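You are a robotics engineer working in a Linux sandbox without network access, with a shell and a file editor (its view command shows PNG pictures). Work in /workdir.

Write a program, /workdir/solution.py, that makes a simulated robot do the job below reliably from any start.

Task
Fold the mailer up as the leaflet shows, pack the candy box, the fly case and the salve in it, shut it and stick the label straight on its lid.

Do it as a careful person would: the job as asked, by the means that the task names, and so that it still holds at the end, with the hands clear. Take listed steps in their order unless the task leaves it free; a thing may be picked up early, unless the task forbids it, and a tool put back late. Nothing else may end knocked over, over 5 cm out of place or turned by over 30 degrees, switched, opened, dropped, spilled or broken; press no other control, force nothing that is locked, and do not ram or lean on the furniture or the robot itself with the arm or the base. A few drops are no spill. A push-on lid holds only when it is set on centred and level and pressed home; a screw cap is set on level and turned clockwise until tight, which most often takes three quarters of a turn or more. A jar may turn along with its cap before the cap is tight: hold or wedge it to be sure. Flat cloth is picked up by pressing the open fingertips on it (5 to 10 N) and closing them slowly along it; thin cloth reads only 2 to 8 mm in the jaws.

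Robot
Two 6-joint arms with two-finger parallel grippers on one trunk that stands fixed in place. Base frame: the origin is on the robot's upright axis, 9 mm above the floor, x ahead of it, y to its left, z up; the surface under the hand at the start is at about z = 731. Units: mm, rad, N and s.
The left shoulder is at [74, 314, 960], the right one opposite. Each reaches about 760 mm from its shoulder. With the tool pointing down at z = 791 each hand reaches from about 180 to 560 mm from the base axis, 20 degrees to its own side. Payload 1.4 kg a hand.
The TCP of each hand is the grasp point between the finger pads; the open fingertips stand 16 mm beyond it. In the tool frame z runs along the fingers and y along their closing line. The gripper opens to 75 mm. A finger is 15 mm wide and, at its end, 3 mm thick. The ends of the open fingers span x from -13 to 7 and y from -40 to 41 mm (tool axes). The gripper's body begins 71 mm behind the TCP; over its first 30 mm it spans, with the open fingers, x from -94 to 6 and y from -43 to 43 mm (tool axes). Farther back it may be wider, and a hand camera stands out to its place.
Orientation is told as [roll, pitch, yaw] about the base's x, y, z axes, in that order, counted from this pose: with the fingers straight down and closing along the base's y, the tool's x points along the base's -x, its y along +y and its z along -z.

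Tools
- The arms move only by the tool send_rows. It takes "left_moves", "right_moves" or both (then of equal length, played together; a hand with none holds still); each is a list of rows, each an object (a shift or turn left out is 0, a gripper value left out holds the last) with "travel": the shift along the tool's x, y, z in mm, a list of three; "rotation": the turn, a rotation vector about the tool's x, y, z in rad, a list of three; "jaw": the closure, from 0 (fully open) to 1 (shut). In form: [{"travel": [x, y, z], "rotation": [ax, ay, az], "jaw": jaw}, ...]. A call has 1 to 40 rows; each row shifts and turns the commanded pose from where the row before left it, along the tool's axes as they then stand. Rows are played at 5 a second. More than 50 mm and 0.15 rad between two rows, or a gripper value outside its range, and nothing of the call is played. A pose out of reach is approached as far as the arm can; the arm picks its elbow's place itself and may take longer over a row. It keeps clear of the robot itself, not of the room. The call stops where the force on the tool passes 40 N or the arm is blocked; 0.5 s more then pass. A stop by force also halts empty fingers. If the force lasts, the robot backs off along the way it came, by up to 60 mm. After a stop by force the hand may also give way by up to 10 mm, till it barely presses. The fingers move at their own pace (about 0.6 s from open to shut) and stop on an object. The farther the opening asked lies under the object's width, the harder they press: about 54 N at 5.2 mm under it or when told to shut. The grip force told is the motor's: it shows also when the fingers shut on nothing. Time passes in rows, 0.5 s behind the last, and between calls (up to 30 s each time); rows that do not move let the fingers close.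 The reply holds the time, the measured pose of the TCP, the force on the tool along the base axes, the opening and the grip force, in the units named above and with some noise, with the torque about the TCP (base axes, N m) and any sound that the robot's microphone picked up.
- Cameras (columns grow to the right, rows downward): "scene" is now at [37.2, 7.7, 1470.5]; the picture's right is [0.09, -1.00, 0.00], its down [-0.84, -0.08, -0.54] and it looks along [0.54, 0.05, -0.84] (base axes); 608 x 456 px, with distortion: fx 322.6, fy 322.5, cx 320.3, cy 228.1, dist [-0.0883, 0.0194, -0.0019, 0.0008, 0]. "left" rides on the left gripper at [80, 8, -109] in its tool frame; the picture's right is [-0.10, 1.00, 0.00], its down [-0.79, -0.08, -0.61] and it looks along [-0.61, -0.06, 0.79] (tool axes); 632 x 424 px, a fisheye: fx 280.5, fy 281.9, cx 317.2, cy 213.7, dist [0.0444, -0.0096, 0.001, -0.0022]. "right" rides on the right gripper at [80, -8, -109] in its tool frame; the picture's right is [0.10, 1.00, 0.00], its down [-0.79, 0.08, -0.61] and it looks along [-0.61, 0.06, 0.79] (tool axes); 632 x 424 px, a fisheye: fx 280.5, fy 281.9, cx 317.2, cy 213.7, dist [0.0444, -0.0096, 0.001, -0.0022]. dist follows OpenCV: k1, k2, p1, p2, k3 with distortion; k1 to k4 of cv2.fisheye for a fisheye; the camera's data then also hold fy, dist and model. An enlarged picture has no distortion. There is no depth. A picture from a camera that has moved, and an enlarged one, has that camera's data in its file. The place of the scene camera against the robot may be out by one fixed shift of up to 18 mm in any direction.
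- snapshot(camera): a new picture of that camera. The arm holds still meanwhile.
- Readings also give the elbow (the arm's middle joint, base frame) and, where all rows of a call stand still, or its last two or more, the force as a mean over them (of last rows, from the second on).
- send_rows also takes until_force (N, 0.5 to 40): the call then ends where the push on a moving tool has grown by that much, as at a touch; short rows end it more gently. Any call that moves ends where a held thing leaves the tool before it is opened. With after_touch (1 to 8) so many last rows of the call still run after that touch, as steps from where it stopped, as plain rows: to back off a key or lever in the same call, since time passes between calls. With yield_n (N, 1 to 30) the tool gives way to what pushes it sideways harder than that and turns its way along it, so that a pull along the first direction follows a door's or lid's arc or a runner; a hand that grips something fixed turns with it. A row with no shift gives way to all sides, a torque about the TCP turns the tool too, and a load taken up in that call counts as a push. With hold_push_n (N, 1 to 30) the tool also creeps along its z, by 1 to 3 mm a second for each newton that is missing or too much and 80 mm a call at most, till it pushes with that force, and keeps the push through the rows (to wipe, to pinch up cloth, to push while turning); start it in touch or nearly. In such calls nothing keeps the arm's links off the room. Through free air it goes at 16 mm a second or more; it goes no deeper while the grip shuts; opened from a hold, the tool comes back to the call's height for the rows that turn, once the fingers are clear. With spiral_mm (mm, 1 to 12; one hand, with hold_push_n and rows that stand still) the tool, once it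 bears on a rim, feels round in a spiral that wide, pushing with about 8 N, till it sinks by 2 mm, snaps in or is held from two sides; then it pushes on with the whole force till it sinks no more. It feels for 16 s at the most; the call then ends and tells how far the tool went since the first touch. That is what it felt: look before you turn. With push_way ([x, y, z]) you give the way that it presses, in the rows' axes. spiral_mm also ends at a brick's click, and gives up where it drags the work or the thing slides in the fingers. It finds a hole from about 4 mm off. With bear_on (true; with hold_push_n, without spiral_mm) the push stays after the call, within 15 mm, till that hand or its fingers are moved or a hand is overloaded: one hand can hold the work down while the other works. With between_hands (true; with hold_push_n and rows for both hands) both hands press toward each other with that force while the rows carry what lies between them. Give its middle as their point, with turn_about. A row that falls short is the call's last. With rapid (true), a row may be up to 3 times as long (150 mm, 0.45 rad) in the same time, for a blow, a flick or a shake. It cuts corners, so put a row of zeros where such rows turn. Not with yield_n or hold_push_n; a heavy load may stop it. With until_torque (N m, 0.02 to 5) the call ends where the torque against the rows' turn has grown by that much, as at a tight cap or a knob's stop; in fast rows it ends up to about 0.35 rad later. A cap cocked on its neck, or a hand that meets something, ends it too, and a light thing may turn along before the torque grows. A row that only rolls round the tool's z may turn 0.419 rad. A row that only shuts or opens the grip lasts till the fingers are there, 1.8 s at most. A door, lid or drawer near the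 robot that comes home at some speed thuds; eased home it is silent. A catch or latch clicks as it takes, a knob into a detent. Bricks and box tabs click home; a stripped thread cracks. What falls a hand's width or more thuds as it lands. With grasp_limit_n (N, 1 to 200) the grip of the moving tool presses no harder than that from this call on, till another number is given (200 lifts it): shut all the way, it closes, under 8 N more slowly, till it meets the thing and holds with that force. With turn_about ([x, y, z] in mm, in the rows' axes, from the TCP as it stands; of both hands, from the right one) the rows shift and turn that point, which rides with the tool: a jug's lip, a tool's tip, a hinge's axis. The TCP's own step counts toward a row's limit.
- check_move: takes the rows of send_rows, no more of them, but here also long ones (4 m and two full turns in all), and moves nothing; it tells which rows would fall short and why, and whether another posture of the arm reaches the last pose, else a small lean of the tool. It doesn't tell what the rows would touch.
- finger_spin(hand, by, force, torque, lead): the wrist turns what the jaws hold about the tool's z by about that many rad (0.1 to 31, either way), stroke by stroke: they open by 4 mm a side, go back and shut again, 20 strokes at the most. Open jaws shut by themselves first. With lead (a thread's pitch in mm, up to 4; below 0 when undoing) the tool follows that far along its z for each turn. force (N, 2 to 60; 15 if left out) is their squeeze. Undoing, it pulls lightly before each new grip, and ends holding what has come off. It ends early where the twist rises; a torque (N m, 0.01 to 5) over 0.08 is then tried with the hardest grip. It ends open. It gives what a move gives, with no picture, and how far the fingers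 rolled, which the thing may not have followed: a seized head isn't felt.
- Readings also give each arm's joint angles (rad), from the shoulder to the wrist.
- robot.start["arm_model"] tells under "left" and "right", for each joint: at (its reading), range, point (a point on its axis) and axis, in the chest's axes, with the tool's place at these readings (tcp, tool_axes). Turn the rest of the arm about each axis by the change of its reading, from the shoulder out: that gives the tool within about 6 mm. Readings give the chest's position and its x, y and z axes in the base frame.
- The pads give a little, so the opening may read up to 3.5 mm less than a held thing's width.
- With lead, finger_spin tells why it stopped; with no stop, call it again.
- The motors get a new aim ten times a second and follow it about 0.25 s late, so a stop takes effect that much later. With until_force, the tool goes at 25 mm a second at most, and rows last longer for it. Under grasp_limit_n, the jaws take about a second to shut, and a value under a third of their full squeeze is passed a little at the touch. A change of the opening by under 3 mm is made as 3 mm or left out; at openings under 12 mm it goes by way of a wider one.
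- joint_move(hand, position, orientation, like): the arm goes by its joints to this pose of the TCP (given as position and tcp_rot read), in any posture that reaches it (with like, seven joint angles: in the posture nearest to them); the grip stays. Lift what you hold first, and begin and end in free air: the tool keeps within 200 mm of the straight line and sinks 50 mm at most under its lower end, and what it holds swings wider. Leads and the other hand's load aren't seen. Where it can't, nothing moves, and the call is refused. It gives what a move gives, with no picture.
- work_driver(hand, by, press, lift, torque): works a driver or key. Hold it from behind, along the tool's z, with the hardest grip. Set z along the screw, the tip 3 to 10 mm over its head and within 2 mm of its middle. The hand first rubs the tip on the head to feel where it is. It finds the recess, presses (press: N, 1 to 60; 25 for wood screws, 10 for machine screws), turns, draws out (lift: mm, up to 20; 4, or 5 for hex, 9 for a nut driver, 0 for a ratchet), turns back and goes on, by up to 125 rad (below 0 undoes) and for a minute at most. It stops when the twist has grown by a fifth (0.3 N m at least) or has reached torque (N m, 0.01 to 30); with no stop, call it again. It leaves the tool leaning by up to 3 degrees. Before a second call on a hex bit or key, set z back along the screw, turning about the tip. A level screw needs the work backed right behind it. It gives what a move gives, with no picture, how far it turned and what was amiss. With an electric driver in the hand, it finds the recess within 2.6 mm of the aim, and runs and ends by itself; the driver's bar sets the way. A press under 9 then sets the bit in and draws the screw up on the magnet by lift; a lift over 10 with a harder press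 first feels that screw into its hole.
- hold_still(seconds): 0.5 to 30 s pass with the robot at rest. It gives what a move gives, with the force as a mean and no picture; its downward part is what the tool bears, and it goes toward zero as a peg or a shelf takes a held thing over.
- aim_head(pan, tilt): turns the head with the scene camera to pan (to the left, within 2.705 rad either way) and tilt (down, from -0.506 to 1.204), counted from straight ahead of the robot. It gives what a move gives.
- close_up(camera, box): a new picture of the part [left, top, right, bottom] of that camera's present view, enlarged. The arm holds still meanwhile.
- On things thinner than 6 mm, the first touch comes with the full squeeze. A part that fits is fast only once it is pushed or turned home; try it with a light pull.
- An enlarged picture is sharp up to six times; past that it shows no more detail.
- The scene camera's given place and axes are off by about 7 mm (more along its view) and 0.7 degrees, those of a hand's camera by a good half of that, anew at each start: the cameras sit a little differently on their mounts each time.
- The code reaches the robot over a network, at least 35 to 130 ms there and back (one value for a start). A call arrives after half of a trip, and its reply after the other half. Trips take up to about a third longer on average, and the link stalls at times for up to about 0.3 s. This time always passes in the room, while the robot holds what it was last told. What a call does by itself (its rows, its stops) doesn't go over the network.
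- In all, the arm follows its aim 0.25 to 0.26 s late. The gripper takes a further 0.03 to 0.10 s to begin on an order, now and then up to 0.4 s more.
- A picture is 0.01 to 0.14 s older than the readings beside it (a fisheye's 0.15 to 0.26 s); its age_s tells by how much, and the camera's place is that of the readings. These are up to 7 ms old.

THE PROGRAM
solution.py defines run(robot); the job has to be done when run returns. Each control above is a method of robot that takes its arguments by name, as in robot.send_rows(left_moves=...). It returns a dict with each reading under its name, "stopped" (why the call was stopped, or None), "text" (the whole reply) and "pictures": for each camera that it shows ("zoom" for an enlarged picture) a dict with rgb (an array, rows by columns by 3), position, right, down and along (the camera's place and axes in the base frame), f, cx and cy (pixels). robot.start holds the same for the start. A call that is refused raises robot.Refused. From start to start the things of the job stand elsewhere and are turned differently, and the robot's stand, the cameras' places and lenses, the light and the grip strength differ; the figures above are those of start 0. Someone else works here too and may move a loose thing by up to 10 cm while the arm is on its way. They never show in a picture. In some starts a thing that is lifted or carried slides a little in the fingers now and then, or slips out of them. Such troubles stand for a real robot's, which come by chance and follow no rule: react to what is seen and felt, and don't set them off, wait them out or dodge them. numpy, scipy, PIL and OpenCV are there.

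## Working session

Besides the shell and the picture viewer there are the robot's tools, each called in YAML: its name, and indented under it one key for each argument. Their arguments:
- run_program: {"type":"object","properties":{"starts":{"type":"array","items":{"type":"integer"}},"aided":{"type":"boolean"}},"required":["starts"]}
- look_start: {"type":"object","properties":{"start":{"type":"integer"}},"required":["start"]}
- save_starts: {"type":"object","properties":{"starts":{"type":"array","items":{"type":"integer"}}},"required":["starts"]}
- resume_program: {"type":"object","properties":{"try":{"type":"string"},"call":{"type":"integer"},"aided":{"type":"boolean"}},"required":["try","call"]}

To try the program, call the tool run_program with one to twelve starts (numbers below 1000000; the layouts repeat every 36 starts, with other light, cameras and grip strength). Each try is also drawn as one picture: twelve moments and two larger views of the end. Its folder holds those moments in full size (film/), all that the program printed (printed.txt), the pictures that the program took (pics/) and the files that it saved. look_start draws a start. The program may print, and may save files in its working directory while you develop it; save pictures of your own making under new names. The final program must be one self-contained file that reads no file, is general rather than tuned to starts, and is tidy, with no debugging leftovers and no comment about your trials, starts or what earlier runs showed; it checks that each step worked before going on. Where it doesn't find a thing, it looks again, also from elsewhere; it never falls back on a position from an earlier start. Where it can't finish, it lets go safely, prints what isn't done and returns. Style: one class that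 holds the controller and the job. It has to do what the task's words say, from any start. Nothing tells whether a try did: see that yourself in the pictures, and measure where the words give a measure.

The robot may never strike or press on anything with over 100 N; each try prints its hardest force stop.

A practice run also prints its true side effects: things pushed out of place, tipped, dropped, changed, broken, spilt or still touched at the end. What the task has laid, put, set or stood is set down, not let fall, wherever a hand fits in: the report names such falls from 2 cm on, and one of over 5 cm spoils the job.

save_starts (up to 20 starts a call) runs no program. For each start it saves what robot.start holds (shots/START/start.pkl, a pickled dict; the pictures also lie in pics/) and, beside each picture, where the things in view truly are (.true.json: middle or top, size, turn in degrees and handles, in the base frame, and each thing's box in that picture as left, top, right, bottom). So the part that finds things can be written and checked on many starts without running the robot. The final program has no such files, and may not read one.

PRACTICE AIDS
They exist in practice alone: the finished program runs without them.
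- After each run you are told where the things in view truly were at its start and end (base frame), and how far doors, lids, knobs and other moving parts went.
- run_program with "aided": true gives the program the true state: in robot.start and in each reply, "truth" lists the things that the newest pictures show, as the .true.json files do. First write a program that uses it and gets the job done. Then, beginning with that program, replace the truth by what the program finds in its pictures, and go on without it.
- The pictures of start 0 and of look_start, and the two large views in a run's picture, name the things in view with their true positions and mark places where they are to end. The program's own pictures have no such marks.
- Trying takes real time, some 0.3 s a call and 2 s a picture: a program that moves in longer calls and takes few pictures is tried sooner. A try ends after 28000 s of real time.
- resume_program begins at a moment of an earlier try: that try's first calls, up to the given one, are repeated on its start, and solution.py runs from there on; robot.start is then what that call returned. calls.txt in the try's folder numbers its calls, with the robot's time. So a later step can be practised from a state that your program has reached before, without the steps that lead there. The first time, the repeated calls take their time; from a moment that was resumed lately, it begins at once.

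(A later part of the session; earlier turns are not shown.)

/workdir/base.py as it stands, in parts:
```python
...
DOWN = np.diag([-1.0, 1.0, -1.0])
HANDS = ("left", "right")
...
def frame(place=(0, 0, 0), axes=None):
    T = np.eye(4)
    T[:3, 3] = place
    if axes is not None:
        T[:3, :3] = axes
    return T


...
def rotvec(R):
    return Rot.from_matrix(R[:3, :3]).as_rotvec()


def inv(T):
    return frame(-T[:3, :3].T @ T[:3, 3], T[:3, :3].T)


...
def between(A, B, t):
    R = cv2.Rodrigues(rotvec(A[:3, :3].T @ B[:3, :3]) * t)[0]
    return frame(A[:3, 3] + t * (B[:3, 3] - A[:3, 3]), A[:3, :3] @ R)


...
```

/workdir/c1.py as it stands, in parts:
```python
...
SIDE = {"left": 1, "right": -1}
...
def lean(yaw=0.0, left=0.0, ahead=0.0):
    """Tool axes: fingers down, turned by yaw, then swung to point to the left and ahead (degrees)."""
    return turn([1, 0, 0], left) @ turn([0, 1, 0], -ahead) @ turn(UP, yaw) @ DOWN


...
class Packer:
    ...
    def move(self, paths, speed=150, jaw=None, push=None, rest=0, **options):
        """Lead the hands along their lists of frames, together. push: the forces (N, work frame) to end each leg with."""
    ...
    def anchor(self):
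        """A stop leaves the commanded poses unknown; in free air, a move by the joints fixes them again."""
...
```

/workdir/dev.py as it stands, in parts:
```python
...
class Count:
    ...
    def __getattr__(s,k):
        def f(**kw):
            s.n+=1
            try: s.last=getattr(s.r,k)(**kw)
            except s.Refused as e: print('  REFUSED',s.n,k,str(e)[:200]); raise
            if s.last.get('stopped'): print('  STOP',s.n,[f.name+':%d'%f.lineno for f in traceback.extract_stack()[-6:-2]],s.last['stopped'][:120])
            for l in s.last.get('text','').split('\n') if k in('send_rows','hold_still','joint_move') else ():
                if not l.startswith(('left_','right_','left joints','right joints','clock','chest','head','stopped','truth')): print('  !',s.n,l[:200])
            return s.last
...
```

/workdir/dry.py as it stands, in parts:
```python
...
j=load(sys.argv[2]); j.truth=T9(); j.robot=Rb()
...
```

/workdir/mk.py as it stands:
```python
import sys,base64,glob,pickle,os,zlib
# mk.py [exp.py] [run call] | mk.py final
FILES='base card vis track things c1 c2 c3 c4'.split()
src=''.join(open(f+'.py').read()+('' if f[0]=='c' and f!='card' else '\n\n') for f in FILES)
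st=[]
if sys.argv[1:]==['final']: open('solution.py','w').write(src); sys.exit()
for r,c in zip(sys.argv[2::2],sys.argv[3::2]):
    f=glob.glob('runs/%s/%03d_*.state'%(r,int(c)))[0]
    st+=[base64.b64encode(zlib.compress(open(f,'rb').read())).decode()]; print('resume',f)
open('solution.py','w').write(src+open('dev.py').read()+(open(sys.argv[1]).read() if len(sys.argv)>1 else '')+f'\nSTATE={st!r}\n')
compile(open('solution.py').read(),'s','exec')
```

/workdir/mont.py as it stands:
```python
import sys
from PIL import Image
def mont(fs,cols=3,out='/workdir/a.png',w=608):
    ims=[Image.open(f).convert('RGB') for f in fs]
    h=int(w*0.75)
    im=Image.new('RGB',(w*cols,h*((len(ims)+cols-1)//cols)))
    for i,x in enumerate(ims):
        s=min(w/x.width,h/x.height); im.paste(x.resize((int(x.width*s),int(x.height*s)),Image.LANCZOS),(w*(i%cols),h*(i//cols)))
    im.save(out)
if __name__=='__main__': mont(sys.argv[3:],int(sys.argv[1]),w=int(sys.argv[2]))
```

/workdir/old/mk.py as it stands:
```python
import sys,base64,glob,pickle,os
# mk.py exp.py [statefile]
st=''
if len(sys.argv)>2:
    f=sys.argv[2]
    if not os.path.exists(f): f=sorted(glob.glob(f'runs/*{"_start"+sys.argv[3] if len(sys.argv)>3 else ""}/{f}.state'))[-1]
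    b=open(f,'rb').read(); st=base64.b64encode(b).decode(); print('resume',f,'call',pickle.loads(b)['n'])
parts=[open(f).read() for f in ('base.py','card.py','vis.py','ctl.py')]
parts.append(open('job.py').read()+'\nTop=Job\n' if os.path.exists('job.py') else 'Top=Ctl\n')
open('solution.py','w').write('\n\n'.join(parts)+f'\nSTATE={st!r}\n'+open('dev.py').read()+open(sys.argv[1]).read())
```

```bash
cd /workdir; for s in 12 5 20 1 7 26; do echo "== $s"; grep -v '^ *$' runs/082_start$s/printed.txt | cut -c1-200; done
```

```text
== 12
  ! 8 left hand out of reach, approached as far as the arm can: row 3 (row 3: the arm would meet the robot's body; short by 4.0 mm and 0.017 rad)
Stopped, as a move was cut short: left hand out of reach, approached as far as the arm can: row 3 (row 3: the arm would meet the robot's body; short by 4.0 mm and 0.017 rad). Not done: laying the blan
  ! 9 left hand out of reach, approached as far as the arm can: row 1 (row 1: the arm would meet the robot's body; short by 44.0 mm and 0.087 rad)
== 5
[29 look] 31s | err 0,0,-0.0 at 428,-3,173
  # left cal 10 [-1.1 -0.8  0.5 -0.6] 0.55 0.3
[51 look] 60s | err -0,0,-0.0 at 428,-3,173
  # right cal 9 [-0.3 -0.3  0.5 -0.3] 0.58 0.1
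  # recentre [-11.2  11.2  -5. ] [-6.6 10.3  1. ]
[69 drag_s] 74s | err -0,0,0.0 at 416,8,173
[82 drag_s] 88s | err -0,0,-0.0 at 416,8,173
[92 slide] 99s | err -0,0,-0.4 at 442,6,172
[98 slide] 111s | err -0,-0,0.0 at 426,-21,135
[105 slide] 124s | err 0,-1,0.1 at 424,-31,111
[112 slide] 142s | err 0,-1,-0.2 at 423,-37,92
[119 slide] 160s | err 1,-1,-0.7 at 419,-37,74
[126 slide] 178s | err 0,-0,-0.6 at 413,-42,56
[133 slide] 196s | err 1,-1,0.0 at 416,-34,49
[140 slide] 213s | err 1,-1,-0.1 at 439,-18,41
[147 slide] 231s | err 1,-1,0.1 at 449,-10,37
[154 slide] 248s | err 1,-1,-0.3 at 458,-8,34
[161 slide] 264s | err 1,-1,-0.3 at 466,-8,32
[168 slide] 281s | err 0,-0,-0.2 at 473,-7,31
[175 slide] 299s | err 1,-1,-0.4 at 478,-7,29
Stopped, as the blank does not slide to its place. Not done: laying the blank ready, folding it up, packing, shutting the lid, sticking the label on.
== 20
[29 look] 33s | err 0,-0,0.0 at 429,129,-98
  # left cal 10 [-0.4 -0.5  0.3 -0.3] 0.50 0.5
[51 look] 62s | err 0,-0,-0.0 at 429,129,-98
  # right cal 10 [-0.8 -1.4  0.4 -0.1] 0.55 0.0
  # recentre [ 15.9  -3.8 -15.8] [16.3 -6.7 -9. ]
[67 drag_c] 77s | err -0,-0,0.0 at 445,125,-98
[79 slide] 91s | err -0,0,-0.3 at 402,118,-99
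[85 slide] 103s | err -0,1,-0.1 at 395,116,-99
[92 slide] 116s | err -0,1,-0.2 at 390,122,-77
[99 slide] 135s | err 1,1,-0.8 at 386,132,-59
[106 slide] 154s | err 1,1,0.0 at 377,113,-41
[112 slide] 173s | err 0,0,-0.1 at 350,84,-3
[118 slide] 185s | err 1,0,-0.6 at 348,77,2
[124 slide] 198s | err 0,1,-0.3 at 348,76,3
[130 slide] 210s | err 0,-0,-0.1 at 400,55,5
[143 raise_inner_l] 242s Lt=7~0 Li=68~76 | err 1,-0,-0.1 at 400,55,5
  ! 150 left hand out of reach, approached as far as the arm can: row 11 (row 11: the arm would meet the robot's body; short by 4.0 mm and 0.07 rad)
  ! 151 left hand out of reach, approached as far as the arm can: row 2 (row 2: the arm would meet the robot's body; short by 4.0 mm and 0.07 rad)
Stopped, as a move was cut short: left hand out of reach, approached as far as the arm can: row 2 (row 2: the arm would meet the robot's body; short by 4.0 mm and 0.07 rad). Not done: folding it up, p
  ! 152 left hand out of reach, approached as far as the arm can: row 1 (row 1: the arm would meet the robot's body; short by 4.0 mm and 0.07 rad)
== 1
[29 look] 34s | err 0,0,-0.0 at 333,-20,8
  # left cal 10 [-0.9 -0.5  0.7 -0.6] 0.47 0.5
[51 look] 64s | err 0,-0,-0.0 at 334,-20,8
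  # right cal 10 [-0.5 -0.4  0.5 -0.1] 0.43 0.0
  # recentre [ -8.9   7.1 -10.3] [ 0.5  5.9 -6. ]
[66 slide] 80s | err 0,0,-0.7 at 401,-20,5
[79 raise_inner_l] 112s Lt=8~-0 Li=66~76 | err -1,0,-0.7 at 401,-19,5
  ! 86 left hand out of reach, approached as far as the arm can: row 12 (row 12: the arm would meet the robot's body; short by 4.0 mm and 0.07 rad)
  ! 87 left hand out of reach, approached as far as the arm can: row 1 (row 1: the arm would meet the robot's body; short by 6.0 mm and 0.07 rad)
Stopped, as a move was cut short: left hand out of reach, approached as far as the arm can: row 1 (row 1: the arm would meet the robot's body; short by 6.0 mm and 0.07 rad). Not done: folding it up, p
  ! 88 left hand out of reach, approached as far as the arm can: row 1 (row 1: the arm would meet the robot's body; short by 7.0 mm and 0.07 rad)
== 7
[29 look] 33s | err -0,0,0.0 at 358,111,-5
  # left cal 10 [-1.5 -0.6  0.7 -0.5] 0.50 0.4
[51 look] 63s | err -0,0,-0.0 at 358,111,-5
  # right cal 10 [-1.1 -0.8  0.9  0. ] 0.60 0.1
  # recentre [-11.5  19.6 -25.9] [-19.   21.1 -20.5]
[67 slide] 81s | err 0,-1,-0.7 at 411,156,-3
[73 slide] 94s | err -0,-1,-0.5 at 423,160,1
[79 slide] 107s | err 0,-1,-0.0 at 425,160,2
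[92 raise_inner_l] 141s Lt=4~-0 Li=71~77 | err 0,-1,-0.0 at 425,160,2
  ! 99 left hand out of reach, approached as far as the arm can: row 13 (row 13: the arm would meet the robot's body; short by 4.0 mm and 0.052 rad)
  ! 101 left hand out of reach, approached as far as the arm can: row 17 (row 17: joint 4 at its end (1 is at the shoulder); short by 4.0 mm and 0.017 rad)
Stopped, as a move was cut short: left hand out of reach, approached as far as the arm can: row 17 (row 17: joint 4 at its end (1 is at the shoulder); short by 4.0 mm and 0.017 rad). Not done: folding
== 26
[29 look] 30s | err 0,0,0.0 at 379,151,-3
  # left cal 10 [-1.1 -0.5  0.1 -0. ] 0.50 0.2
[51 look] 58s | err 0,-0,0.0 at 379,151,-3
  # right cal 9 [-0.5 -0.4  0.6 -0.1] 0.98 0.0
  # recentre [-12.8  10.4 -12.9] [ -2.   12.2 -13.1]
[67 slide] 74s | err 0,0,0.6 at 380,115,-4
[73 slide] 86s | err 0,1,0.5 at 380,115,-4
[79 slide] 98s | err 1,0,0.5 at 380,115,-4
[85 slide] 110s | err 1,0,0.4 at 380,115,-4
[91 slide] 122s | err 1,0,0.4 at 380,115,-4
[97 slide] 134s | err 1,0,0.3 at 380,114,-4
[110 raise_inner_l] 166s Lt=8~0 Li=65~74 | err 1,0,0.3 at 380,115,-4
  ! 117 left hand out of reach, approached as far as the arm can: row 12 (row 12: the arm would meet the robot's body; short by 5.0 mm and 0.07 rad)
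[122 crease_wall_-] 188s F=12~11 Li=65~74 | err 0,1,0.2 at 382,117,-4
  ! 129 left hand out of reach, approached as far as the arm can: row 12 (row 12: the arm would meet the robot's body; short by 3.0 mm and 0.035 rad)
[134 crease_wall_-] 209s Li=65~74 | err 0,0,-0.2 at 386,119,-5
  ! 141 left hand out of reach, approached as far as the arm can: row 13 (row 13: the arm would meet the robot's body; short by 4.0 mm and 0.052 rad)
[146 crease_wall_-] 232s | err 0,0,-0.2 at 391,122,-5
Stopped, as the mailer's front stays at 12 degrees. Not done: folding it up, packing, shutting the lid, sticking the label on.
```

```bash
cd /workdir && cat > lg.sh <<'EOF'
#!/bin/bash
# lg.sh run start [from call] [to call]: compact log
grep -v '^ *$' runs/$1_start$2/printed.txt | sed -e 's/ | err \(-\?[0-2]\),\(-\?[0-2]\),-\?[01]\.[0-9]//' -e 's/ [0-9]*s / /' -e 's/hand out of reach, approached as far as the arm can: row [0-9]* //' -e 's/  ! \([0-9]*\) heard: /!\1 /' | awk -v a=${3:-0} -v b=${4:-99999} '/^\[/{n=substr($1,2)+0} n>=a&&n<=b' | cut -c1-170
EOF
chmod +x lg.sh; grep -E '^(11[5-9]|12[0-3]) ' runs/082_start26/trace.txt | cut -c1-170; for s in 14 23; do echo "== $s"; ./lg.sh 082 $s 60; done
```

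```text
115 crease_wall:11 L -19,164,34 e -2,1,2 F 1,0,1 w55.1 | 
116 crease_wall:12 L -19,158,35 e -2,-4,2 F 1,-0,2 w2.2 | Lo=-0 Lt=10 Li=78
118 let_go:1 L -55,161,48 e 4,-1,1 F 1,0,0 w17.0  R -76,-6,9 e -4,-6,8 F -0,1,1 w15.2 | F=9 B=-2 Li=65 x=393 y=120
119 withdraw:5 L -166,274,260 e 20,2,9 F -1,-1,-2 w17.0  R -127,524,248 e -1,-1,-3 F -1,-2,-2 w15.2 | F=12 y=118
123 crease_wall:10 R -78,37,102 e -1,-0,-1 F -2,4,0 w0.0 | 
== 14
[66 slide] at 439,-5,8
[72 slide] at 441,-2,3
[85 raise_inner_l] Lt=5~-0 Li=70~77 at 441,-2,3
[98 crease_wall_-] F~25 at 443,2,3
[111 crease_wall_1] B~20 at 443,6,3
[132 bend_front] F~89 Lfe=-15~-15 Rfe=-15~-16 tilt20 at 445,6,3
[147 lift_back] B~40 at 445,6,4
[173 bend_back] B~91 Lbe~-16 Rbe~-15 at 443,3,4
[190 fold_ear_l_1] B~80 Lbe~89 Lt=3~-0 at 442,3,4
[209 fold_ear_l_-] F~78 Lfe=92~93 at 442,4,4
[223 nudge_walls_l] F~87 B~87 at 443,4,5
[243 pull_side_l] Lo=50~48 Li=23~33 at 443,5,5
[260 roll_side_l] Lfe=89~93 Lt=28~48 Li=71~54 at 443,5,5
[277 crease_top_l] Lo=52~53 Lt=53~46 Li=64~74 at 443,4,5
[326 seat_tab_l] Lbe~81 Lo=90~91 Lt=74~92 Li=105~99 at 444,5,5
!330 click
[335 press_top_l] Lt=89~92 Li=90~99 at 444,5,5
[342 shift] F=89~89 Lbe=89~90 at 427,84,8
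[355 raise_inner_r] Ri~75 at 429,85,7
[372 fold_ear_r_1] Rbe~90 at 430,84,6
[391 fold_ear_r_-] Lt=88~90 Li=92~90 Rfe~98 at 432,85,5
[410 pull_side_r] Ro~46 Ri~36 at 436,86,5
[427 roll_side_r] Rt~46 Ri~51 at 439,87,4
[442 crease_top_r] Rfe~92 Ro~54 Ri~80 at 441,87,3
[493 seat_tab_r] at 445,87,2
[508 crease_top_r] at 448,88,1
[559 seat_tab_r] at 452,89,0
[573 crease_top_r] at 454,90,-1
[624 seat_tab_r] at 458,91,-2
[638 crease_top_r] at 463,92,-3
[689 seat_tab_r] at 468,93,-5
Stopped, as the tab of the mailer's right side does not click. Not done: folding it up, packing, shutting the lid, sticking the label on.
== 23
[67 drag_c] at 442,-25,19
[79 slide] at 444,-19,3
[92 raise_inner_l] Lt=6~0 Li=68~76 at 444,-19,3
[105 crease_wall_-] F~26 at 445,-16,3
[118 crease_wall_1] B~19 at 447,-12,3
[140 bend_front] F~86 Lfe=-8~-9 Rfe=-8~-8 tilt20 at 451,-12,3
[155 lift_back] B~36 at 451,-8,7
[180 bend_back] B~87 Lbe~-6 Rbe~-8 at 447,-11,6
[197 fold_ear_l_1] B~77 Lbe~87 Rbe~-0 at 445,-13,6
[215 fold_ear_l_-] F~78 Lfe=89~84 at 440,-16,6
[229 nudge_walls_l] F~84 B~87 at 440,-16,5
[249 pull_side_l] Lo=50~49 Li=24~35 at 440,-16,6
[266 roll_side_l] Lt=27~46 Li=70~51 at 440,-16,6
[281 crease_top_l] Lo=52~54 Lt=52~45 Li=64~75 at 441,-17,5
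!314 click
[320 seat_tab_l] Lo=90~91 Lt=79~90 Li=100~99 at 441,-16,5
[330 press_top_l] Lt=89~92 Li=90~97 at 441,-16,5
[337 shift] Lbe=89~90 Lt=87~90 Li=92~90 at 436,35,8
[350 raise_inner_r] Rt=2~-0 at 436,40,6
[363 raise_inner_r] Rt=8~-0 Ri=66~76 at 437,41,6
[380 fold_ear_r_1] Rbe~86 at 438,43,5
[397 fold_ear_r_-] F=90~89 Rfe~97 at 438,46,3
[416 pull_side_r] Ro~45 Ri=26~38 at 444,49,3
[433 roll_side_r] Rbe~95 Rt=27~47 Ri=71~50 at 446,51,2
[447 crease_top_r] Rfe~90 Ro~52 at 454,62,1
  STOP 485 ['seat_tab:1191', 'go:787', 'move:695', 'play:1661'] stopped in row 10 (right hand): the held thing left the tool; the commanded pose is now the measured one
[501 seat_tab_r] Rt~66 Ri~37 at 457,63,-0
[515 crease_top_r] Rt~43 Ri~79 at 465,69,-0
[566 seat_tab_r] at 468,70,-1
[580 crease_top_r] at 473,74,-3
  STOP 614 ['seat_tab:1198', 'go:787', 'move:695', 'play:1661'] stopped in row 4 (right hand): the held thing left the tool; the commanded pose is now the measured one
[634 seat_tab_r] at 478,76,-3
[648 crease_top_r] at 484,82,-3
[699 seat_tab_r] Rt~37 at 488,83,-5
Stopped, as the tab of the mailer's right side does not click. Not done: folding it up, packing, shutting the lid, sticking the label on.
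```

```bash
cd /workdir && for s in 29 17 18 33; do echo "== $s"; ./lg.sh 082 $s 340 | sed -e 's/ [A-Z][a-z]*=\([0-9]*\)~\(89\|90\)//g'; done; awk '$1>=427 && $1<=466' runs/082_start14/trace.txt | cut -c1-120
```

```text
== 29
[354 fold_ear_r_1] Rbe~96 at 410,73,-1
[372 fold_ear_r_-] Rfe~90 at 412,75,-2
[391 pull_side_r] Ro~42 Ri=30~39 at 414,76,-3
[408 roll_side_r] Ro~52 Rt~40 Ri~59 at 416,76,-4
[424 crease_top_r] Rbe~90 Ri~81 at 421,78,-4
!456 click
[462 seat_tab_r] Rfe~97 Rbe~84 Ro~92 Rt~120 Ri~68 at 422,79,-4
[470 press_top_r] Ri~62 at 422,79,-4
  # hand sees candy box [-0.5  0.8] -1
[488 pack_c] Rfe~90 Rt~89 Ri~89 at 420,79,-3
  # hand sees salve [ 1.1 -0.1] 0
[507 pack_s] at 420,79,-3
  # hand sees fly case [0.4 0.3] -1
[530 pack_f] at 420,79,-3
[554 fold_wing_l] Lw=94~95 at 420,82,-3
[577 fold_wing_r] Rw~97 at 415,84,-3
[588 fold_tuck] lid=14~18 tuck=56~52 at 417,77,-2
[612 shut_lid] lid=91~94 tuck=88~82 at 413,77,-7
  # label by 1 0 12.5
[638 stick_label] at 412,77,-8
  # label [  3.3 -23.7  60. ] 0.8
[666 smooth_label] at 412,77,-8
The mailer is folded, packed, shut and labelled.
== 17
[356 seat_tab_l] Lbe~79 Lo=90~91 Lt=80~95 Li~99 at 427,-1,-2
[368 press_top_l] Lfe=89~80 Lt=88~97 at 427,-1,-2
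[375 shift] at 436,40,8
[388 raise_inner_r] Ri=71~78 at 438,40,7
[405 fold_ear_r_1] Rbe~91 at 438,40,5
[423 fold_ear_r_-] Rfe~99 at 441,41,4
[442 pull_side_r] Ro~43 Rt=3~0 Ri=27~37 at 444,42,4
[459 roll_side_r] Rfe~92 Ro~50 Rt=28~50 Ri~49 at 446,42,3
[475 crease_top_r] Rt=53~47 Ri~75 at 448,42,3
[525 seat_tab_r] Rbe~98 Ro~91 Rt~91 Ri~102 at 451,41,3
!529 click
[534 press_top_r] Rt~97 Ri~96 at 451,41,3
[540 pack_c] Rbe~89 Rt~90 Ri~90 at 450,42,3
[547 pack_c] at 450,42,3
[554 pack_c] at 450,42,3
[561 pack_c] at 450,42,3
[568 pack_c] at 451,42,3
[575 pack_c] at 451,42,3
Stopped, as the candy box does not get into the mailer. Not done: packing, shutting the lid, sticking the label on.
== 18
[362 seat_tab_l] Lbe~80 Lo~90 Lt~102 Li~90 at 422,-44,-5
[374 press_top_l] Li~96 at 422,-44,-5
[381 shift] at 435,37,8
[394 raise_inner_r] Ri=71~78 at 436,38,6
[412 fold_ear_r_1] Rbe~100 Rt=3~-0 at 433,41,2
[430 fold_ear_r_-] Rfe~93 at 432,45,0
[449 pull_side_r] Ro~44 Ri=26~33 at 436,48,-1
[466 roll_side_r] Ro~50 Rt=28~46 Ri~53 at 438,50,-2
[483 crease_top_r] Rt=54~46 Ri~74 at 440,51,-3
!503 click
[509 seat_tab_r] Rfe~85 Ro~91 Rt~91 Ri~98 at 443,53,-4
[517 press_top_r] at 443,53,-4
  # hand sees candy box [-0.  -0.2] -1
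[532 pack_c] Rbe~89 Ri~90 Rw=-3~-0 at 418,35,2
  # hand sees candy box [0.4 1.3] 0
[554 pack_c] at 414,35,3
  # hand sees salve [-1.5  1.8] -45
[577 pack_s] at 412,35,3
[584 pack_f] at 412,35,3
[591 pack_f] at 412,35,3
[615 fold_wing_l] Lw=94~96 at 412,36,3
[639 fold_wing_r] Rw=50~58 at 411,39,2
[661 fold_wing_r] Rw~98 at 411,36,2
[674 fold_tuck] lid~16 tuck=60~56 Rw=98~98 at 412,34,1
[697 shut_lid] lid~94 tuck=88~81 at 410,38,-5
  # label by -1 75 -4.422291241518387
[724 stick_label] at 410,37,-6
  # label [  4.3 -18.   60. ] -5.8
[752 smooth_label] lid~101 tuck=88~79 at 409,38,-6
The mailer is folded, packed, shut and labelled.
== 33
[351 seat_tab_l] Lbe~81 Lo=90~91 Lt=78~91 Li=101~99 at 447,16,6
!359 click
[363 press_top_l] Lt=86~93 Li=93~97 at 447,16,6
[370 shift] at 403,86,-4
[383 raise_inner_r] Ri~77 at 406,87,-5
  STOP 390 ['bend:820', 'go:787', 'move:695', 'play:1661'] stopped in row 1 (left hand): the force on the tool passed its limit at 40 N (the readings are from after the s
  ! 390 stops so far: 1, the hardest at 40 N
  ! 391 stops so far: 1, the hardest at 40 N
  ! 392 stops so far: 1, the hardest at 40 N
  ! 393 stops so far: 1, the hardest at 40 N
  ! 394 stops so far: 1, the hardest at 40 N
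[395 fold_ear_r_1] Rbe~5 at 408,90,-14
  ! 396 stops so far: 1, the hardest at 40 N
  ! 397 stops so far: 1, the hardest at 40 N
  ! 398 stops so far: 1, the hardest at 40 N
  ! 399 stops so far: 1, the hardest at 40 N
  ! 400 stops so far: 1, the hardest at 40 N
  ! 401 stops so far: 1, the hardest at 40 N
  ! 402 stops so far: 1, the hardest at 40 N
  ! 403 stops so far: 1, the hardest at 40 N
  ! 404 stops so far: 1, the hardest at 40 N
  ! 405 stops so far: 1, the hardest at 40 N
  ! 406 stops so far: 1, the hardest at 40 N
  ! 407 stops so far: 1, the hardest at 40 N
  ! 408 stops so far: 1, the hardest at 40 N
  ! 409 stops so far: 1, the hardest at 40 N
  ! 410 stops so far: 1, the hardest at 40 N
  ! 411 stops so far: 1, the hardest at 40 N
[412 fold_ear_r_1] Rbe~89 at 408,90,-14
  ! 413 stops so far: 1, the hardest at 40 N
  ! 414 stops so far: 1, the hardest at 40 N
  ! 415 stops so far: 1, the hardest at 40 N
  ! 416 stops so far: 1, the hardest at 40 N
  ! 417 stops so far: 1, the hardest at 40 N
  ! 418 stops so far: 1, the hardest at 40 N
  ! 419 stops so far: 1, the hardest at 40 N
  ! 420 stops so far: 1, the hardest at 40 N
  ! 421 stops so far: 1, the hardest at 40 N
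  ! 422 stops so far: 1, the hardest at 40 N
  ! 423 stops so far: 1, the hardest at 40 N
  ! 424 stops so far: 1, the hardest at 40 N
  ! 425 stops so far: 1, the hardest at 40 N
  ! 426 stops so far: 1, the hardest at 40 N
  ! 427 stops so far: 1, the hardest at 40 N
  ! 428 stops so far: 1, the hardest at 40 N
  ! 429 stops so far: 1, the hardest at 40 N
[430 fold_ear_r_-] Rfe~96 at 411,91,-16
  ! 431 stops so far: 1, the hardest at 40 N
  ! 432 stops so far: 1, the hardest at 40 N
  ! 433 stops so far: 1, the hardest at 40 N
  ! 434 stops so far: 1, the hardest at 40 N
  ! 435 stops so far: 1, the hardest at 40 N
  ! 436 stops so far: 1, the hardest at 40 N
  ! 437 stops so far: 1, the hardest at 40 N
  ! 438 stops so far: 1, the hardest at 40 N
  ! 439 stops so far: 1, the hardest at 40 N
  ! 440 stops so far: 1, the hardest at 40 N
  ! 441 stops so far: 1, the hardest at 40 N
  ! 442 stops so far: 1, the hardest at 40 N
  ! 443 stops so far: 1, the hardest at 40 N
  ! 444 stops so far: 1, the hardest at 40 N
  ! 445 stops so far: 1, the hardest at 40 N
  ! 446 stops so far: 1, the hardest at 40 N
  ! 447 stops so far: 1, the hardest at 40 N
  ! 448 stops so far: 1, the hardest at 40 N
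[449 pull_side_r] Ro~41 Ri=26~38 at 415,91,-17
  ! 450 stops so far: 1, the hardest at 40 N
  ! 451 stops so far: 1, the hardest at 40 N
  ! 452 stops so far: 1, the hardest at 40 N
  ! 453 stops so far: 1, the hardest at 40 N
  ! 454 stops so far: 1, the hardest at 40 N
  ! 455 stops so far: 1, the hardest at 40 N
  ! 456 stops so far: 1, the hardest at 40 N
  ! 457 stops so far: 1, the hardest at 40 N
  ! 458 stops so far: 1, the hardest at 40 N
  ! 459 stops so far: 1, the hardest at 40 N
  ! 460 stops so far: 1, the hardest at 40 N
  ! 461 stops so far: 1, the hardest at 40 N
  ! 462 stops so far: 1, the hardest at 40 N
  ! 463 stops so far: 1, the hardest at 40 N
  ! 464 stops so far: 1, the hardest at 40 N
  ! 465 stops so far: 1, the hardest at 40 N
[466 roll_side_r] Ro~52 Rt~32 Ri~66 at 419,92,-19
  ! 467 stops so far: 1, the hardest at 40 N
  ! 468 stops so far: 1, the hardest at 40 N
  ! 469 stops so far: 1, the hardest at 40 N
  ! 470 stops so far: 1, the hardest at 40 N
  ! 471 stops so far: 1, the hardest at 40 N
  ! 472 stops so far: 1, the hardest at 40 N
  ! 473 stops so far: 1, the hardest at 40 N
  ! 474 stops so far: 1, the hardest at 40 N
  ! 475 stops so far: 1, the hardest at 40 N
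  ! 476 stops so far: 1, the hardest at 40 N
  ! 477 stops so far: 1, the hardest at 40 N
  ! 478 stops so far: 1, the hardest at 40 N
  ! 479 stops so far: 1, the hardest at 40 N
  ! 480 stops so far: 1, the hardest at 40 N
  ! 481 stops so far: 1, the hardest at 40 N
  ! 482 stops so far: 1, the hardest at 40 N
[483 crease_top_r] Rt~48 Ri~75 at 422,92,-19
  ! 484 stops so far: 1, the hardest at 40 N
  ! 485 stops so far: 1, the hardest at 40 N
  ! 486 stops so far: 1, the hardest at 40 N
  ! 487 stops so far: 1, the hardest at 40 N
  ! 488 stops so far: 1, the hardest at 40 N
  ! 489 stops so far: 1, the hardest at 40 N
  ! 490 stops so far: 1, the hardest at 40 N
  ! 491 stops so far: 1, the hardest at 40 N
  ! 492 stops so far: 1, the hardest at 40 N
  ! 493 stops so far: 1, the hardest at 40 N
  ! 494 stops so far: 1, the hardest at 40 N
  ! 495 stops so far: 1, the hardest at 40 N
  ! 496 stops so far: 1, the hardest at 40 N
  ! 497 stops so far: 1, the hardest at 40 N
  ! 498 stops so far: 1, the hardest at 40 N
  ! 499 stops so far: 1, the hardest at 40 N
  ! 500 stops so far: 1, the hardest at 40 N
  ! 501 stops so far: 1, the hardest at 40 N
  ! 502 stops so far: 1, the hardest at 40 N
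  ! 503 stops so far: 1, the hardest at 40 N
  ! 504 stops so far: 1, the hardest at 40 N
  ! 505 stops so far: 1, the hardest at 40 N
  ! 506 stops so far: 1, the hardest at 40 N
  ! 507 stops so far: 1, the hardest at 40 N
  ! 508 stops so far: 1, the hardest at 40 N
  ! 509 stops so far: 1, the hardest at 40 N
  ! 510 stops so far: 1, the hardest at 40 N
  ! 511 stops so far: 1, the hardest at 40 N
  ! 512 stops so far: 1, the hardest at 40 N
  ! 513 stops so far: 1, the hardest at 40 N
!514 click
  ! 514 stops so far: 1, the hardest at 40 N
  ! 515 stops so far: 1, the hardest at 40 N
  ! 516 stops so far: 1, the hardest at 40 N
  ! 517 stops so far: 1, the hardest at 40 N
  ! 518 stops so far: 1, the hardest at 40 N
  ! 519 stops so far: 1, the hardest at 40 N
[520 seat_tab_r] Rfe~86 Ro~93 Rt~127 Ri~62 at 425,92,-20
  ! 521 stops so far: 1, the hardest at 40 N
  ! 522 stops so far: 1, the hardest at 40 N
  ! 523 stops so far: 1, the hardest at 40 N
  ! 524 stops so far: 1, the hardest at 40 N
  ! 525 stops so far: 1, the hardest at 40 N
  ! 526 stops so far: 1, the hardest at 40 N
  ! 527 stops so far: 1, the hardest at 40 N
  ! 528 stops so far: 1, the hardest at 40 N
  ! 529 stops so far: 1, the hardest at 40 N
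  ! 530 stops so far: 1, the hardest at 40 N
  ! 531 stops so far: 1, the hardest at 40 N
[532 press_top_r] Rt~118 at 426,91,-19
  ! 535 stops so far: 1, the hardest at 40 N
  # hand sees candy box [0.8 4.7] -1
  ! 537 left (row 1: the arm would meet the robot's body; short by 19.0 mm and 0.0 rad)
  ! 537 stops so far: 1, the hardest at 40 N
  ! 538 left (row 1: the arm would meet the robot's body; short by 36.0 mm and 0.017 rad)
  ! 538 stops so far: 1, the hardest at 40 N
Stopped, as a move was cut short: left (row 1: the arm would meet the robot's body; short by 36.0 mm and 0.017 rad). Not done: packing, shutting the lid, sticking the lab
  ! 539 stops so far: 1, the hardest at 40 N
  ! 540 left (row 10: joint 4 at its end (1 is at the shoulder); short by 19.0 mm and 0.105 rad)
  ! 540 stops so far: 1, the hardest at 40 N
428 crease_top:5 L -19,49,100 e -2,2,-4 F -2,0,1 w0.0 | 
429 crease_top:5 L 15,32,8 e -0,-1,1 F -1,1,3 w0.0 | Rbe=88 x=441
430 crease_top:5 L 17,30,10 e 2,-3,8 F -4,1,20 w0.0 | 
431 crease_top:6 R -1,188,106 e -1,4,-0 F -5,2,1 w0.0 | 
432 crease_top:6 R -2,140,60 e -2,4,-1 F -3,2,1 w0.0 | Ro=51
433 settle:9 R 1,136,62 e 1,-1,1 F 0,2,2 w0.0 | 
434 settle:9 R 0,136,61 e 0,-0,-0 F 2,-0,2 w0.0 | 
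435 crease_top:8 R -4,135,51 e -4,5,-0 F -5,4,6 w0.0 | Rfe=88 Rt=31
436 crease_top:9 R -3,92,65 e -3,3,2 F -4,6,6 w0.0 | Rfe=90 Rbe=90 Ro=90 Rt=38
437 crease_top:11 R -1,89,67 e -1,0,7 F -3,3,13 w0.0 | Rt=50
438 withdraw:5 L -205,328,244 e -2,1,-1 F -1,-1,-2 w0.0 | Rt=52
439 crease_top:13 R -1,87,63 e -1,-2,3 F -2,4,14 w0.0 | Rt=92 Ri=68
440 crease_top:14 R 1,154,107 e 1,4,-3 F 3,-2,-1 w0.0 | Rbe=88 Ro=52 Rt=53 Ri=64
441 withdraw:5 R -254,473,244 e 1,3,-1 F -2,-2,-1 w0.0 | 
443 seat_tab:3 L -18,48,102 e -1,1,-3 F -4,3,1 w0.0 | 
444 seat_tab:3 L 15,33,7 e 0,0,0 F -0,0,5 w0.0 | x=443 y=91 yaw=2
445 seat_tab:3 L 18,34,8 e 3,1,7 F -4,3,16 w0.0 | 
446 seat_tab:4 R -11,120,121 e -1,5,1 F -5,5,-2 w74.9 | 
447 seat_tab:4 R -2,104,61 e -2,4,17 F -7,7,8 w74.9 | Rfe=98 Rbe=99 Ro=55 Rt=44 Ri=77
448 seat_tab:5 R 15,50,75 e 15,-6,22 F -3,3,4 w74.9 | Ro=89 Rt=66 Ri=55
449 seat_tab:7 R 10,53,70 e 10,-16,17 F 1,-3,2 w45.8 | Rfe=96 Rbe=86 Ri=66
450 seat_tab:7 R 10,52,66 e 10,-17,29 F -7,5,8 w45.8 | Ri=71
451 seat_tab:7 R 10,55,63 e 10,-19,38 F -6,2,10 w35.8 | Rbe=91 Rt=44 Ri=75
452 seat_tab:7 R 11,60,62 e 11,-21,40 F -3,-3,11 w21.8 | Rbe=101 Rt=42
453 seat_tab:8 R 11,64,62 e 11,-26,30 F -2,-3,9 w13.4 | Rbe=104 Ro=64 Ri=77
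454 seat_tab:10 R 11,64,63 e 11,-26,23 F -1,-3,3 w13.4 | Rbe=100
455 seat_tab:11 R 11,66,62 e 11,-24,22 F -2,-2,4 w10.2 | Rfe=94
456 seat_tab:12 R 12,59,66 e 12,-31,52 F -6,-0,19 w10.2 | Rfe=97 Rt=35 Ri=85
457 seat_tab:13 R 11,62,61 e 11,-28,47 F -6,-1,15 w16.0 | 
458 seat_tab:14 R 12,66,64 e 12,-24,24 F -2,-0,2 w16.0 | Rbe=87 Ro=62 Rt=43 Ri=76
459 seat_tab:15 R 12,73,63 e 12,-17,23 F 0,-2,2 w0.0 | Rfe=95
460 seat_tab:18 R 8,74,64 e 8,-16,5 F 0,-1,1 w0.0 | Ro=60
461 seat_tab:18 R 10,74,65 e 10,-16,5 F 2,-2,4 w0.0 | 
462 seat_tab:18 R 7,75,64 e 7,-15,3 F 0,-2,6 w0.0 | 
463 seat_tab:18 R 9,73,66 e 9,-17,6 F 0,-2,13 w0.0 | 
464 seat_tab:19 R 3,88,64 e 3,-2,-2 F -0,0,-1 w0.0 | Ro=52 Rt=46
465 seat_tab:20 R 5,90,65 e 5,0,1 F 2,-2,0 w15.0 | Rbe=91 Ri=74
466 seat_tab:10 R 4,90,63 e 4,-0,23 F -4,2,12 w15.0 | Rbe=92 Ro=54 Ri=76
```

```bash
cd /workdir && sed -i "s/'stopped','truth'/'stopped','truth','stops so'/" dev.py && sed -i "s/grep -v '^ \*\$'/grep -v -e '^ *\$' -e 'stops so far'/" lg.sh; awk '$1>=384 && $1<=391' runs/082_start33/trace.txt | cut -c1-150; echo; awk '$1>=62 && $1<=78' runs/082_start26/trace.txt | grep -v withdr | cut -c1-150; echo;  awk '$1>=106 && $1<=111 || $1>=162 && $1<=167' runs/082_start5/trace.txt | grep -v withdr| cut -c1-150; echo;  awk '$1>=113 && $1<=124' runs/082_start20/trace.txt | grep -v withdr| cut -c1-150
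```

```text
384 fold_ear:13 L -17,49,107 e -1,2,3 F -0,1,2 w0.0 | 
385 fold_ear:13 L 15,34,8 e -0,1,1 F 0,1,2 w0.0 | lid=-1 x=411 y=91 yaw=-6
386 fold_ear:13 L 16,29,7 e 1,-4,6 F -0,-0,24 w0.0 | 
387 fold_ear:14 R 17,170,118 e -3,0,-2 F -2,2,1 w0.0 | 
388 fold_ear:14 R 102,134,19 e 8,6,8 F -4,6,6 w0.0 | B=85 Rbe=-18 Rw=-18
389 fold_ear:15 R 87,131,33 e 29,4,22 F 9,1,-1 w0.0 | B=88 Rbe=-12 Ri=75 Rw=-7 x=408 yaw=-8
391 let_go:1 L 15,28,9 e -0,-5,7 F -6,4,9 w14.8  R 76,125,42 e 31,-3,31 F -1,4,5 w14.0 | Rbe=3 Ri=67 Rw=-13 x=415 y=94

62 slide:11 L 1,93,9 e 4,-2,1 F 0,1,3 w0.0  R 3,95,14 e -0,-0,6 F 0,-0,1 w0.0 | 
63 slide:12 L 2,96,6 e 5,1,5 F 2,0,7 w0.0  R 0,101,3 e -3,6,2 F 1,1,7 w0.0 | 
64 slide:14 L 19,32,5 e 2,-4,4 F -4,2,4 w0.0  R 15,152,6 e 5,-3,5 F 3,-6,3 w0.0 | x=390 y=117 yaw=-5
65 slide:16 L 17,35,60 e 1,-1,-0 F 0,-1,-3 w0.0  R 11,152,61 e -0,-3,1 F 2,-1,-2 w0.0 | 
68 slide:11 L 1,94,10 e 3,-1,2 F 0,2,2 w0.0  R 0,95,9 e -1,0,1 F 1,-1,2 w0.0 | 
69 slide:12 L -1,94,7 e 1,-1,5 F 0,0,9 w0.0  R -1,97,4 e -3,2,2 F -0,1,7 w0.0 | 
70 slide:14 L 2,87,5 e 1,4,4 F -4,6,9 w0.0  R -2,101,4 e -1,-7,2 F 0,-4,4 w0.0 | 
71 slide:16 L 5,85,61 e 3,2,1 F 2,1,-4 w0.0  R -7,107,55 e -6,-1,-5 F 0,0,-1 w0.0 | 
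74 slide:11 L -2,95,7 e -0,-0,-1 F 1,1,3 w0.0  R -4,95,7 e -6,-0,-1 F -2,1,2 w0.0 | 
75 slide:12 L -1,95,6 e 0,0,4 F -1,1,8 w0.0  R -7,95,2 e -9,-0,1 F -3,1,6 w0.0 | 
76 slide:14 L 1,79,5 e -1,-3,4 F -4,3,7 w0.0  R -3,100,5 e -1,-7,3 F 2,-4,3 w0.0 | 
77 slide:16 L 2,82,61 e 0,-1,1 F -1,-0,-2 w0.0  R -7,105,57 e -5,-2,-3 F 0,-1,-2 w0.0 | 

106 slide:11 L -42,87,6 e -2,1,-2 F -2,0,3 w0.0  R 38,87,6 e -2,1,-2 F 0,-0,3 w0.0 | 
107 slide:12 L -42,86,7 e -2,-0,6 F -4,2,15 w0.0  R 38,85,7 e -2,-1,5 F -1,0,7 w0.0 | 
108 slide:14 L 19,88,6 e -9,-6,4 F -8,2,8 w0.0  R -37,76,9 e 15,-2,7 F 6,1,6 w0.0 | y=-38 yaw=92
109 slide:16 L 26,90,61 e -3,-4,1 F 1,-0,-3 w0.0  R -48,81,63 e 4,3,3 F -1,0,-3 w0.0 | 
162 slide:11 L -33,92,7 e -7,1,-1 F -2,1,2 w0.0  R 28,92,9 e 2,1,1 F -1,1,2 w0.0 | 
163 slide:12 L -31,94,7 e -4,3,6 F -1,2,8 w0.0  R 25,90,7 e -1,-1,5 F -3,1,6 w0.0 | 
164 slide:14 L -1,92,5 e -12,-2,4 F -8,3,6 w0.0  R -22,86,10 e 20,-2,8 F 7,-1,4 w0.0 | x=477 yaw=30
165 slide:16 L 8,93,58 e -3,-2,-2 F -4,0,-1 w0.0  R -36,93,57 e 7,4,-3 F -0,-0,-2 w0.0 | 

113 slide:11 L 8,94,8 e 0,-0,-0 F -1,1,2 w0.0  R -10,94,8 e -2,-0,0 F -1,2,2 w0.0 | 
114 slide:12 L 7,95,5 e -1,1,4 F -2,3,9 w0.0  R -11,94,7 e -3,-1,5 F -2,1,7 w0.0 | 
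115 slide:14 L -2,89,8 e 14,0,6 F 5,2,6 w0.0  R -1,102,6 e 0,2,4 F -4,1,6 w0.0 | x=347 y=75 yaw=2
116 slide:16 L -13,90,59 e 4,1,-1 F -1,1,-3 w0.0  R -1,101,60 e -0,0,-0 F -1,1,-1 w0.0 | 
119 slide:11 L 2,94,7 e -1,-1,-1 F -1,1,1 w0.0  R -6,96,6 e -3,1,-2 F -3,2,1 w0.0 | 
120 slide:12 L 3,95,6 e -0,-0,5 F -1,2,11 w0.0  R -4,96,7 e -1,1,5 F -2,2,9 w0.0 | 
121 slide:14 L 3,94,7 e 14,1,5 F 5,2,4 w0.0  R -5,94,8 e -1,-3,6 F 2,-2,6 w0.0 | 
122 slide:16 L -7,96,60 e 3,2,-0 F -1,0,-2 w0.0  R -6,95,61 e -1,-2,1 F 0,-1,-3 w0.0 | 
```

```bash
cd /workdir && ls runs/082_start17/pics | tail -8 | tr '\n' ' '; ls runs/082_start18/pics | grep -n left | tail -5 | tr '\n' ' '; ls runs/082_start18/pics | tail -32 | tr '\n' ' '; awk '$1>=520 && $1<=531' runs/082_start18/trace.txt | cut -c1-150
```

```text
624_zoom.json 624_zoom.png 626_left.json 626_left.png 628_zoom.json 628_zoom.png 629_zoom.json 629_zoom.png 180:612_left.png 189:635_left.json 190:635_left.png 199:642_left.json 200:642_left.png 638_zoom.json 638_zoom.png 639_scene.json 639_scene.png 640_zoom.json 640_zoom.png 642_left.json 642_left.png 644_zoom.json 644_zoom.png 645_zoom.json 645_zoom.png 668_zoom.json 668_zoom.png 693_zoom.json 693_zoom.png 716_zoom.json 716_zoom.png 729_zoom.json 729_zoom.png 753_zoom.json 753_zoom.png 754_scene.json 754_scene.png 755_zoom.json 755_zoom.png 780_zoom.json 780_zoom.png 781_zoom.json 781_zoom.png 809_zoom.json 809_zoom.png 520 pack:4 L -2,186,81 e 4,-1,-1 F -5,2,-0 w74.8 | 
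522 pack:12 L 1,184,32 e 7,-2,4 F -0,1,4 w71.8 | 
523 settle:9 L 3,185,31 e 9,-2,3 F 3,0,4 w71.8 | Lw=-2
524 settle:9 L 1,184,30 e 7,-2,3 F 3,0,5 w71.8 | 
525 settle:9 L -2,186,30 e 4,-1,2 F -0,1,8 w71.8 | z=741
526 settle:9 L -5,186,32 e 1,-1,4 F -4,1,4 w71.8 | 
527 pack:14 L 25,182,22 e 32,-4,20 F 1,1,8 w71.8 | Lw=-4 z=745 tilt=7
528 pack:15 L 19,182,16 e 25,-5,14 F 0,-0,7 w33.1 | Lw=3 x=431 y=33 z=761 yaw=6 tilt=25
529 pack:22 L 19,182,16 e 25,-5,13 F 1,0,7 w33.1 | 
530 pack:23 L 25,185,19 e 31,-2,16 F 0,0,9 w74.8 | Lw=0 z=758 tilt=22
531 withdraw:5 L -255,324,248 e -1,-5,-1 F 1,-2,-2 w75.0 | x=429 z=739 yaw=2 tilt=0
```

```bash
cd /workdir && rm -f a.png; python3 mont.py 2 560 runs/082_start17/pics/626_left.png runs/082_start18/pics/642_left.png runs/082_start18/pics/645_zoom.png runs/082_start18/pics/639_scene.png
```

```text
(no output)
```

View /workdir/a.png

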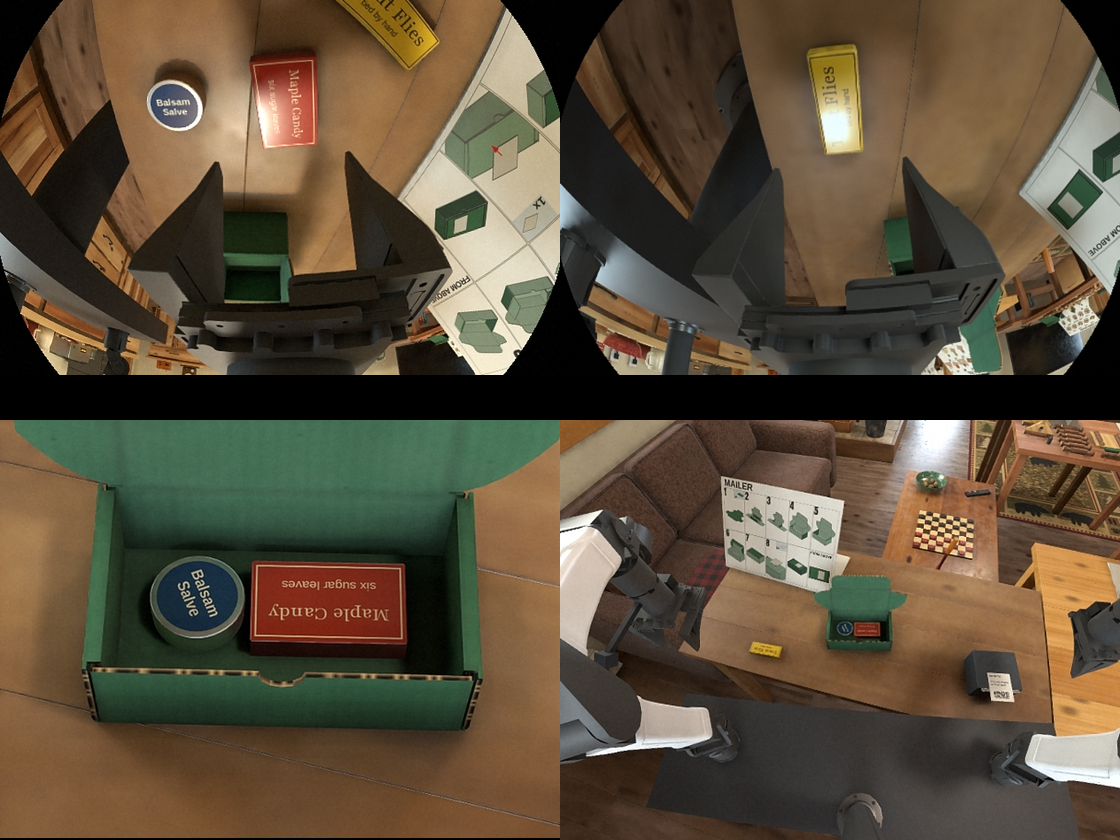

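```bash
cd /workdir; ls -d runs/07[89]* runs/08[01]*; cat e.py | head -40; grep -v '^ *$' runs/081*/printed.txt | tail -22 | cut -c1-200
```

```text
runs/078_start0
runs/078_start29
runs/079_start29
runs/080_start0
runs/080_start9
runs/081_start9
def exp(j):
    j.folds['back']=89.5; j.locked.add('back'); j.shut(); j.label()
[621 fold_tuck] 1139s lid~31 tuck=56~52 Rw~83 | err -0,-0,0.1 at 454,32,6
[642 shut_lid] 1186s lid~76 tuck~71 | err -0,-0,-0.2 at 451,36,2
[665 shut_lid] 1235s lid~93 tuck~82 | err -1,-1,0.0 at 434,35,4
  # label by right 0 -1.4156474234773668
[694 stick_label] 1284s | err 0,0,0.2 at 433,35,4
[722 smooth_label] 1325s | err -0,-1,0.2 at 433,35,4
```

```bash
cd /workdir && cat > e.py <<'EOF'
def exp(j):
    j.move({h:[frame([245,j.goal[h][1,3],1000],DOWN),frame([260,SIDE[h]*400,1000],DOWN)] for h in HANDS},220); j.anchor()
    rng=np.random.default_rng(0); out=[]; h='left'
    for k in range(500):
        y=rng.uniform(-50,600); z=rng.choice([740,760,820,900,980]); R=lean(rng.uniform(-130,60),rng.uniform(-30,10),rng.uniform(-15,30))
        A=frame([370,y,z],R); B=frame([120,y,z],R)
        P=[j.sent[h],frame([370,y,1000],R),A]+[between(A,B,t) for t in np.linspace(0,1,38)[1:]]
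        rows=[{'travel':(inv(a)@b)[:3,3].tolist(),'rotation':rotvec(inv(a)@b).tolist()} for a,b in zip(P,P[1:])]
        try: r=j.robot.check_move(left_moves=rows)
        except Exception as e: continue
        out.append((P,r['text']))
    pickle.dump(out,open('probe.pkl','wb')); print(out[0][1][:600]); print([k for k in r])
EOF
python3 mk.py e.py
```

```text
(no output)
```

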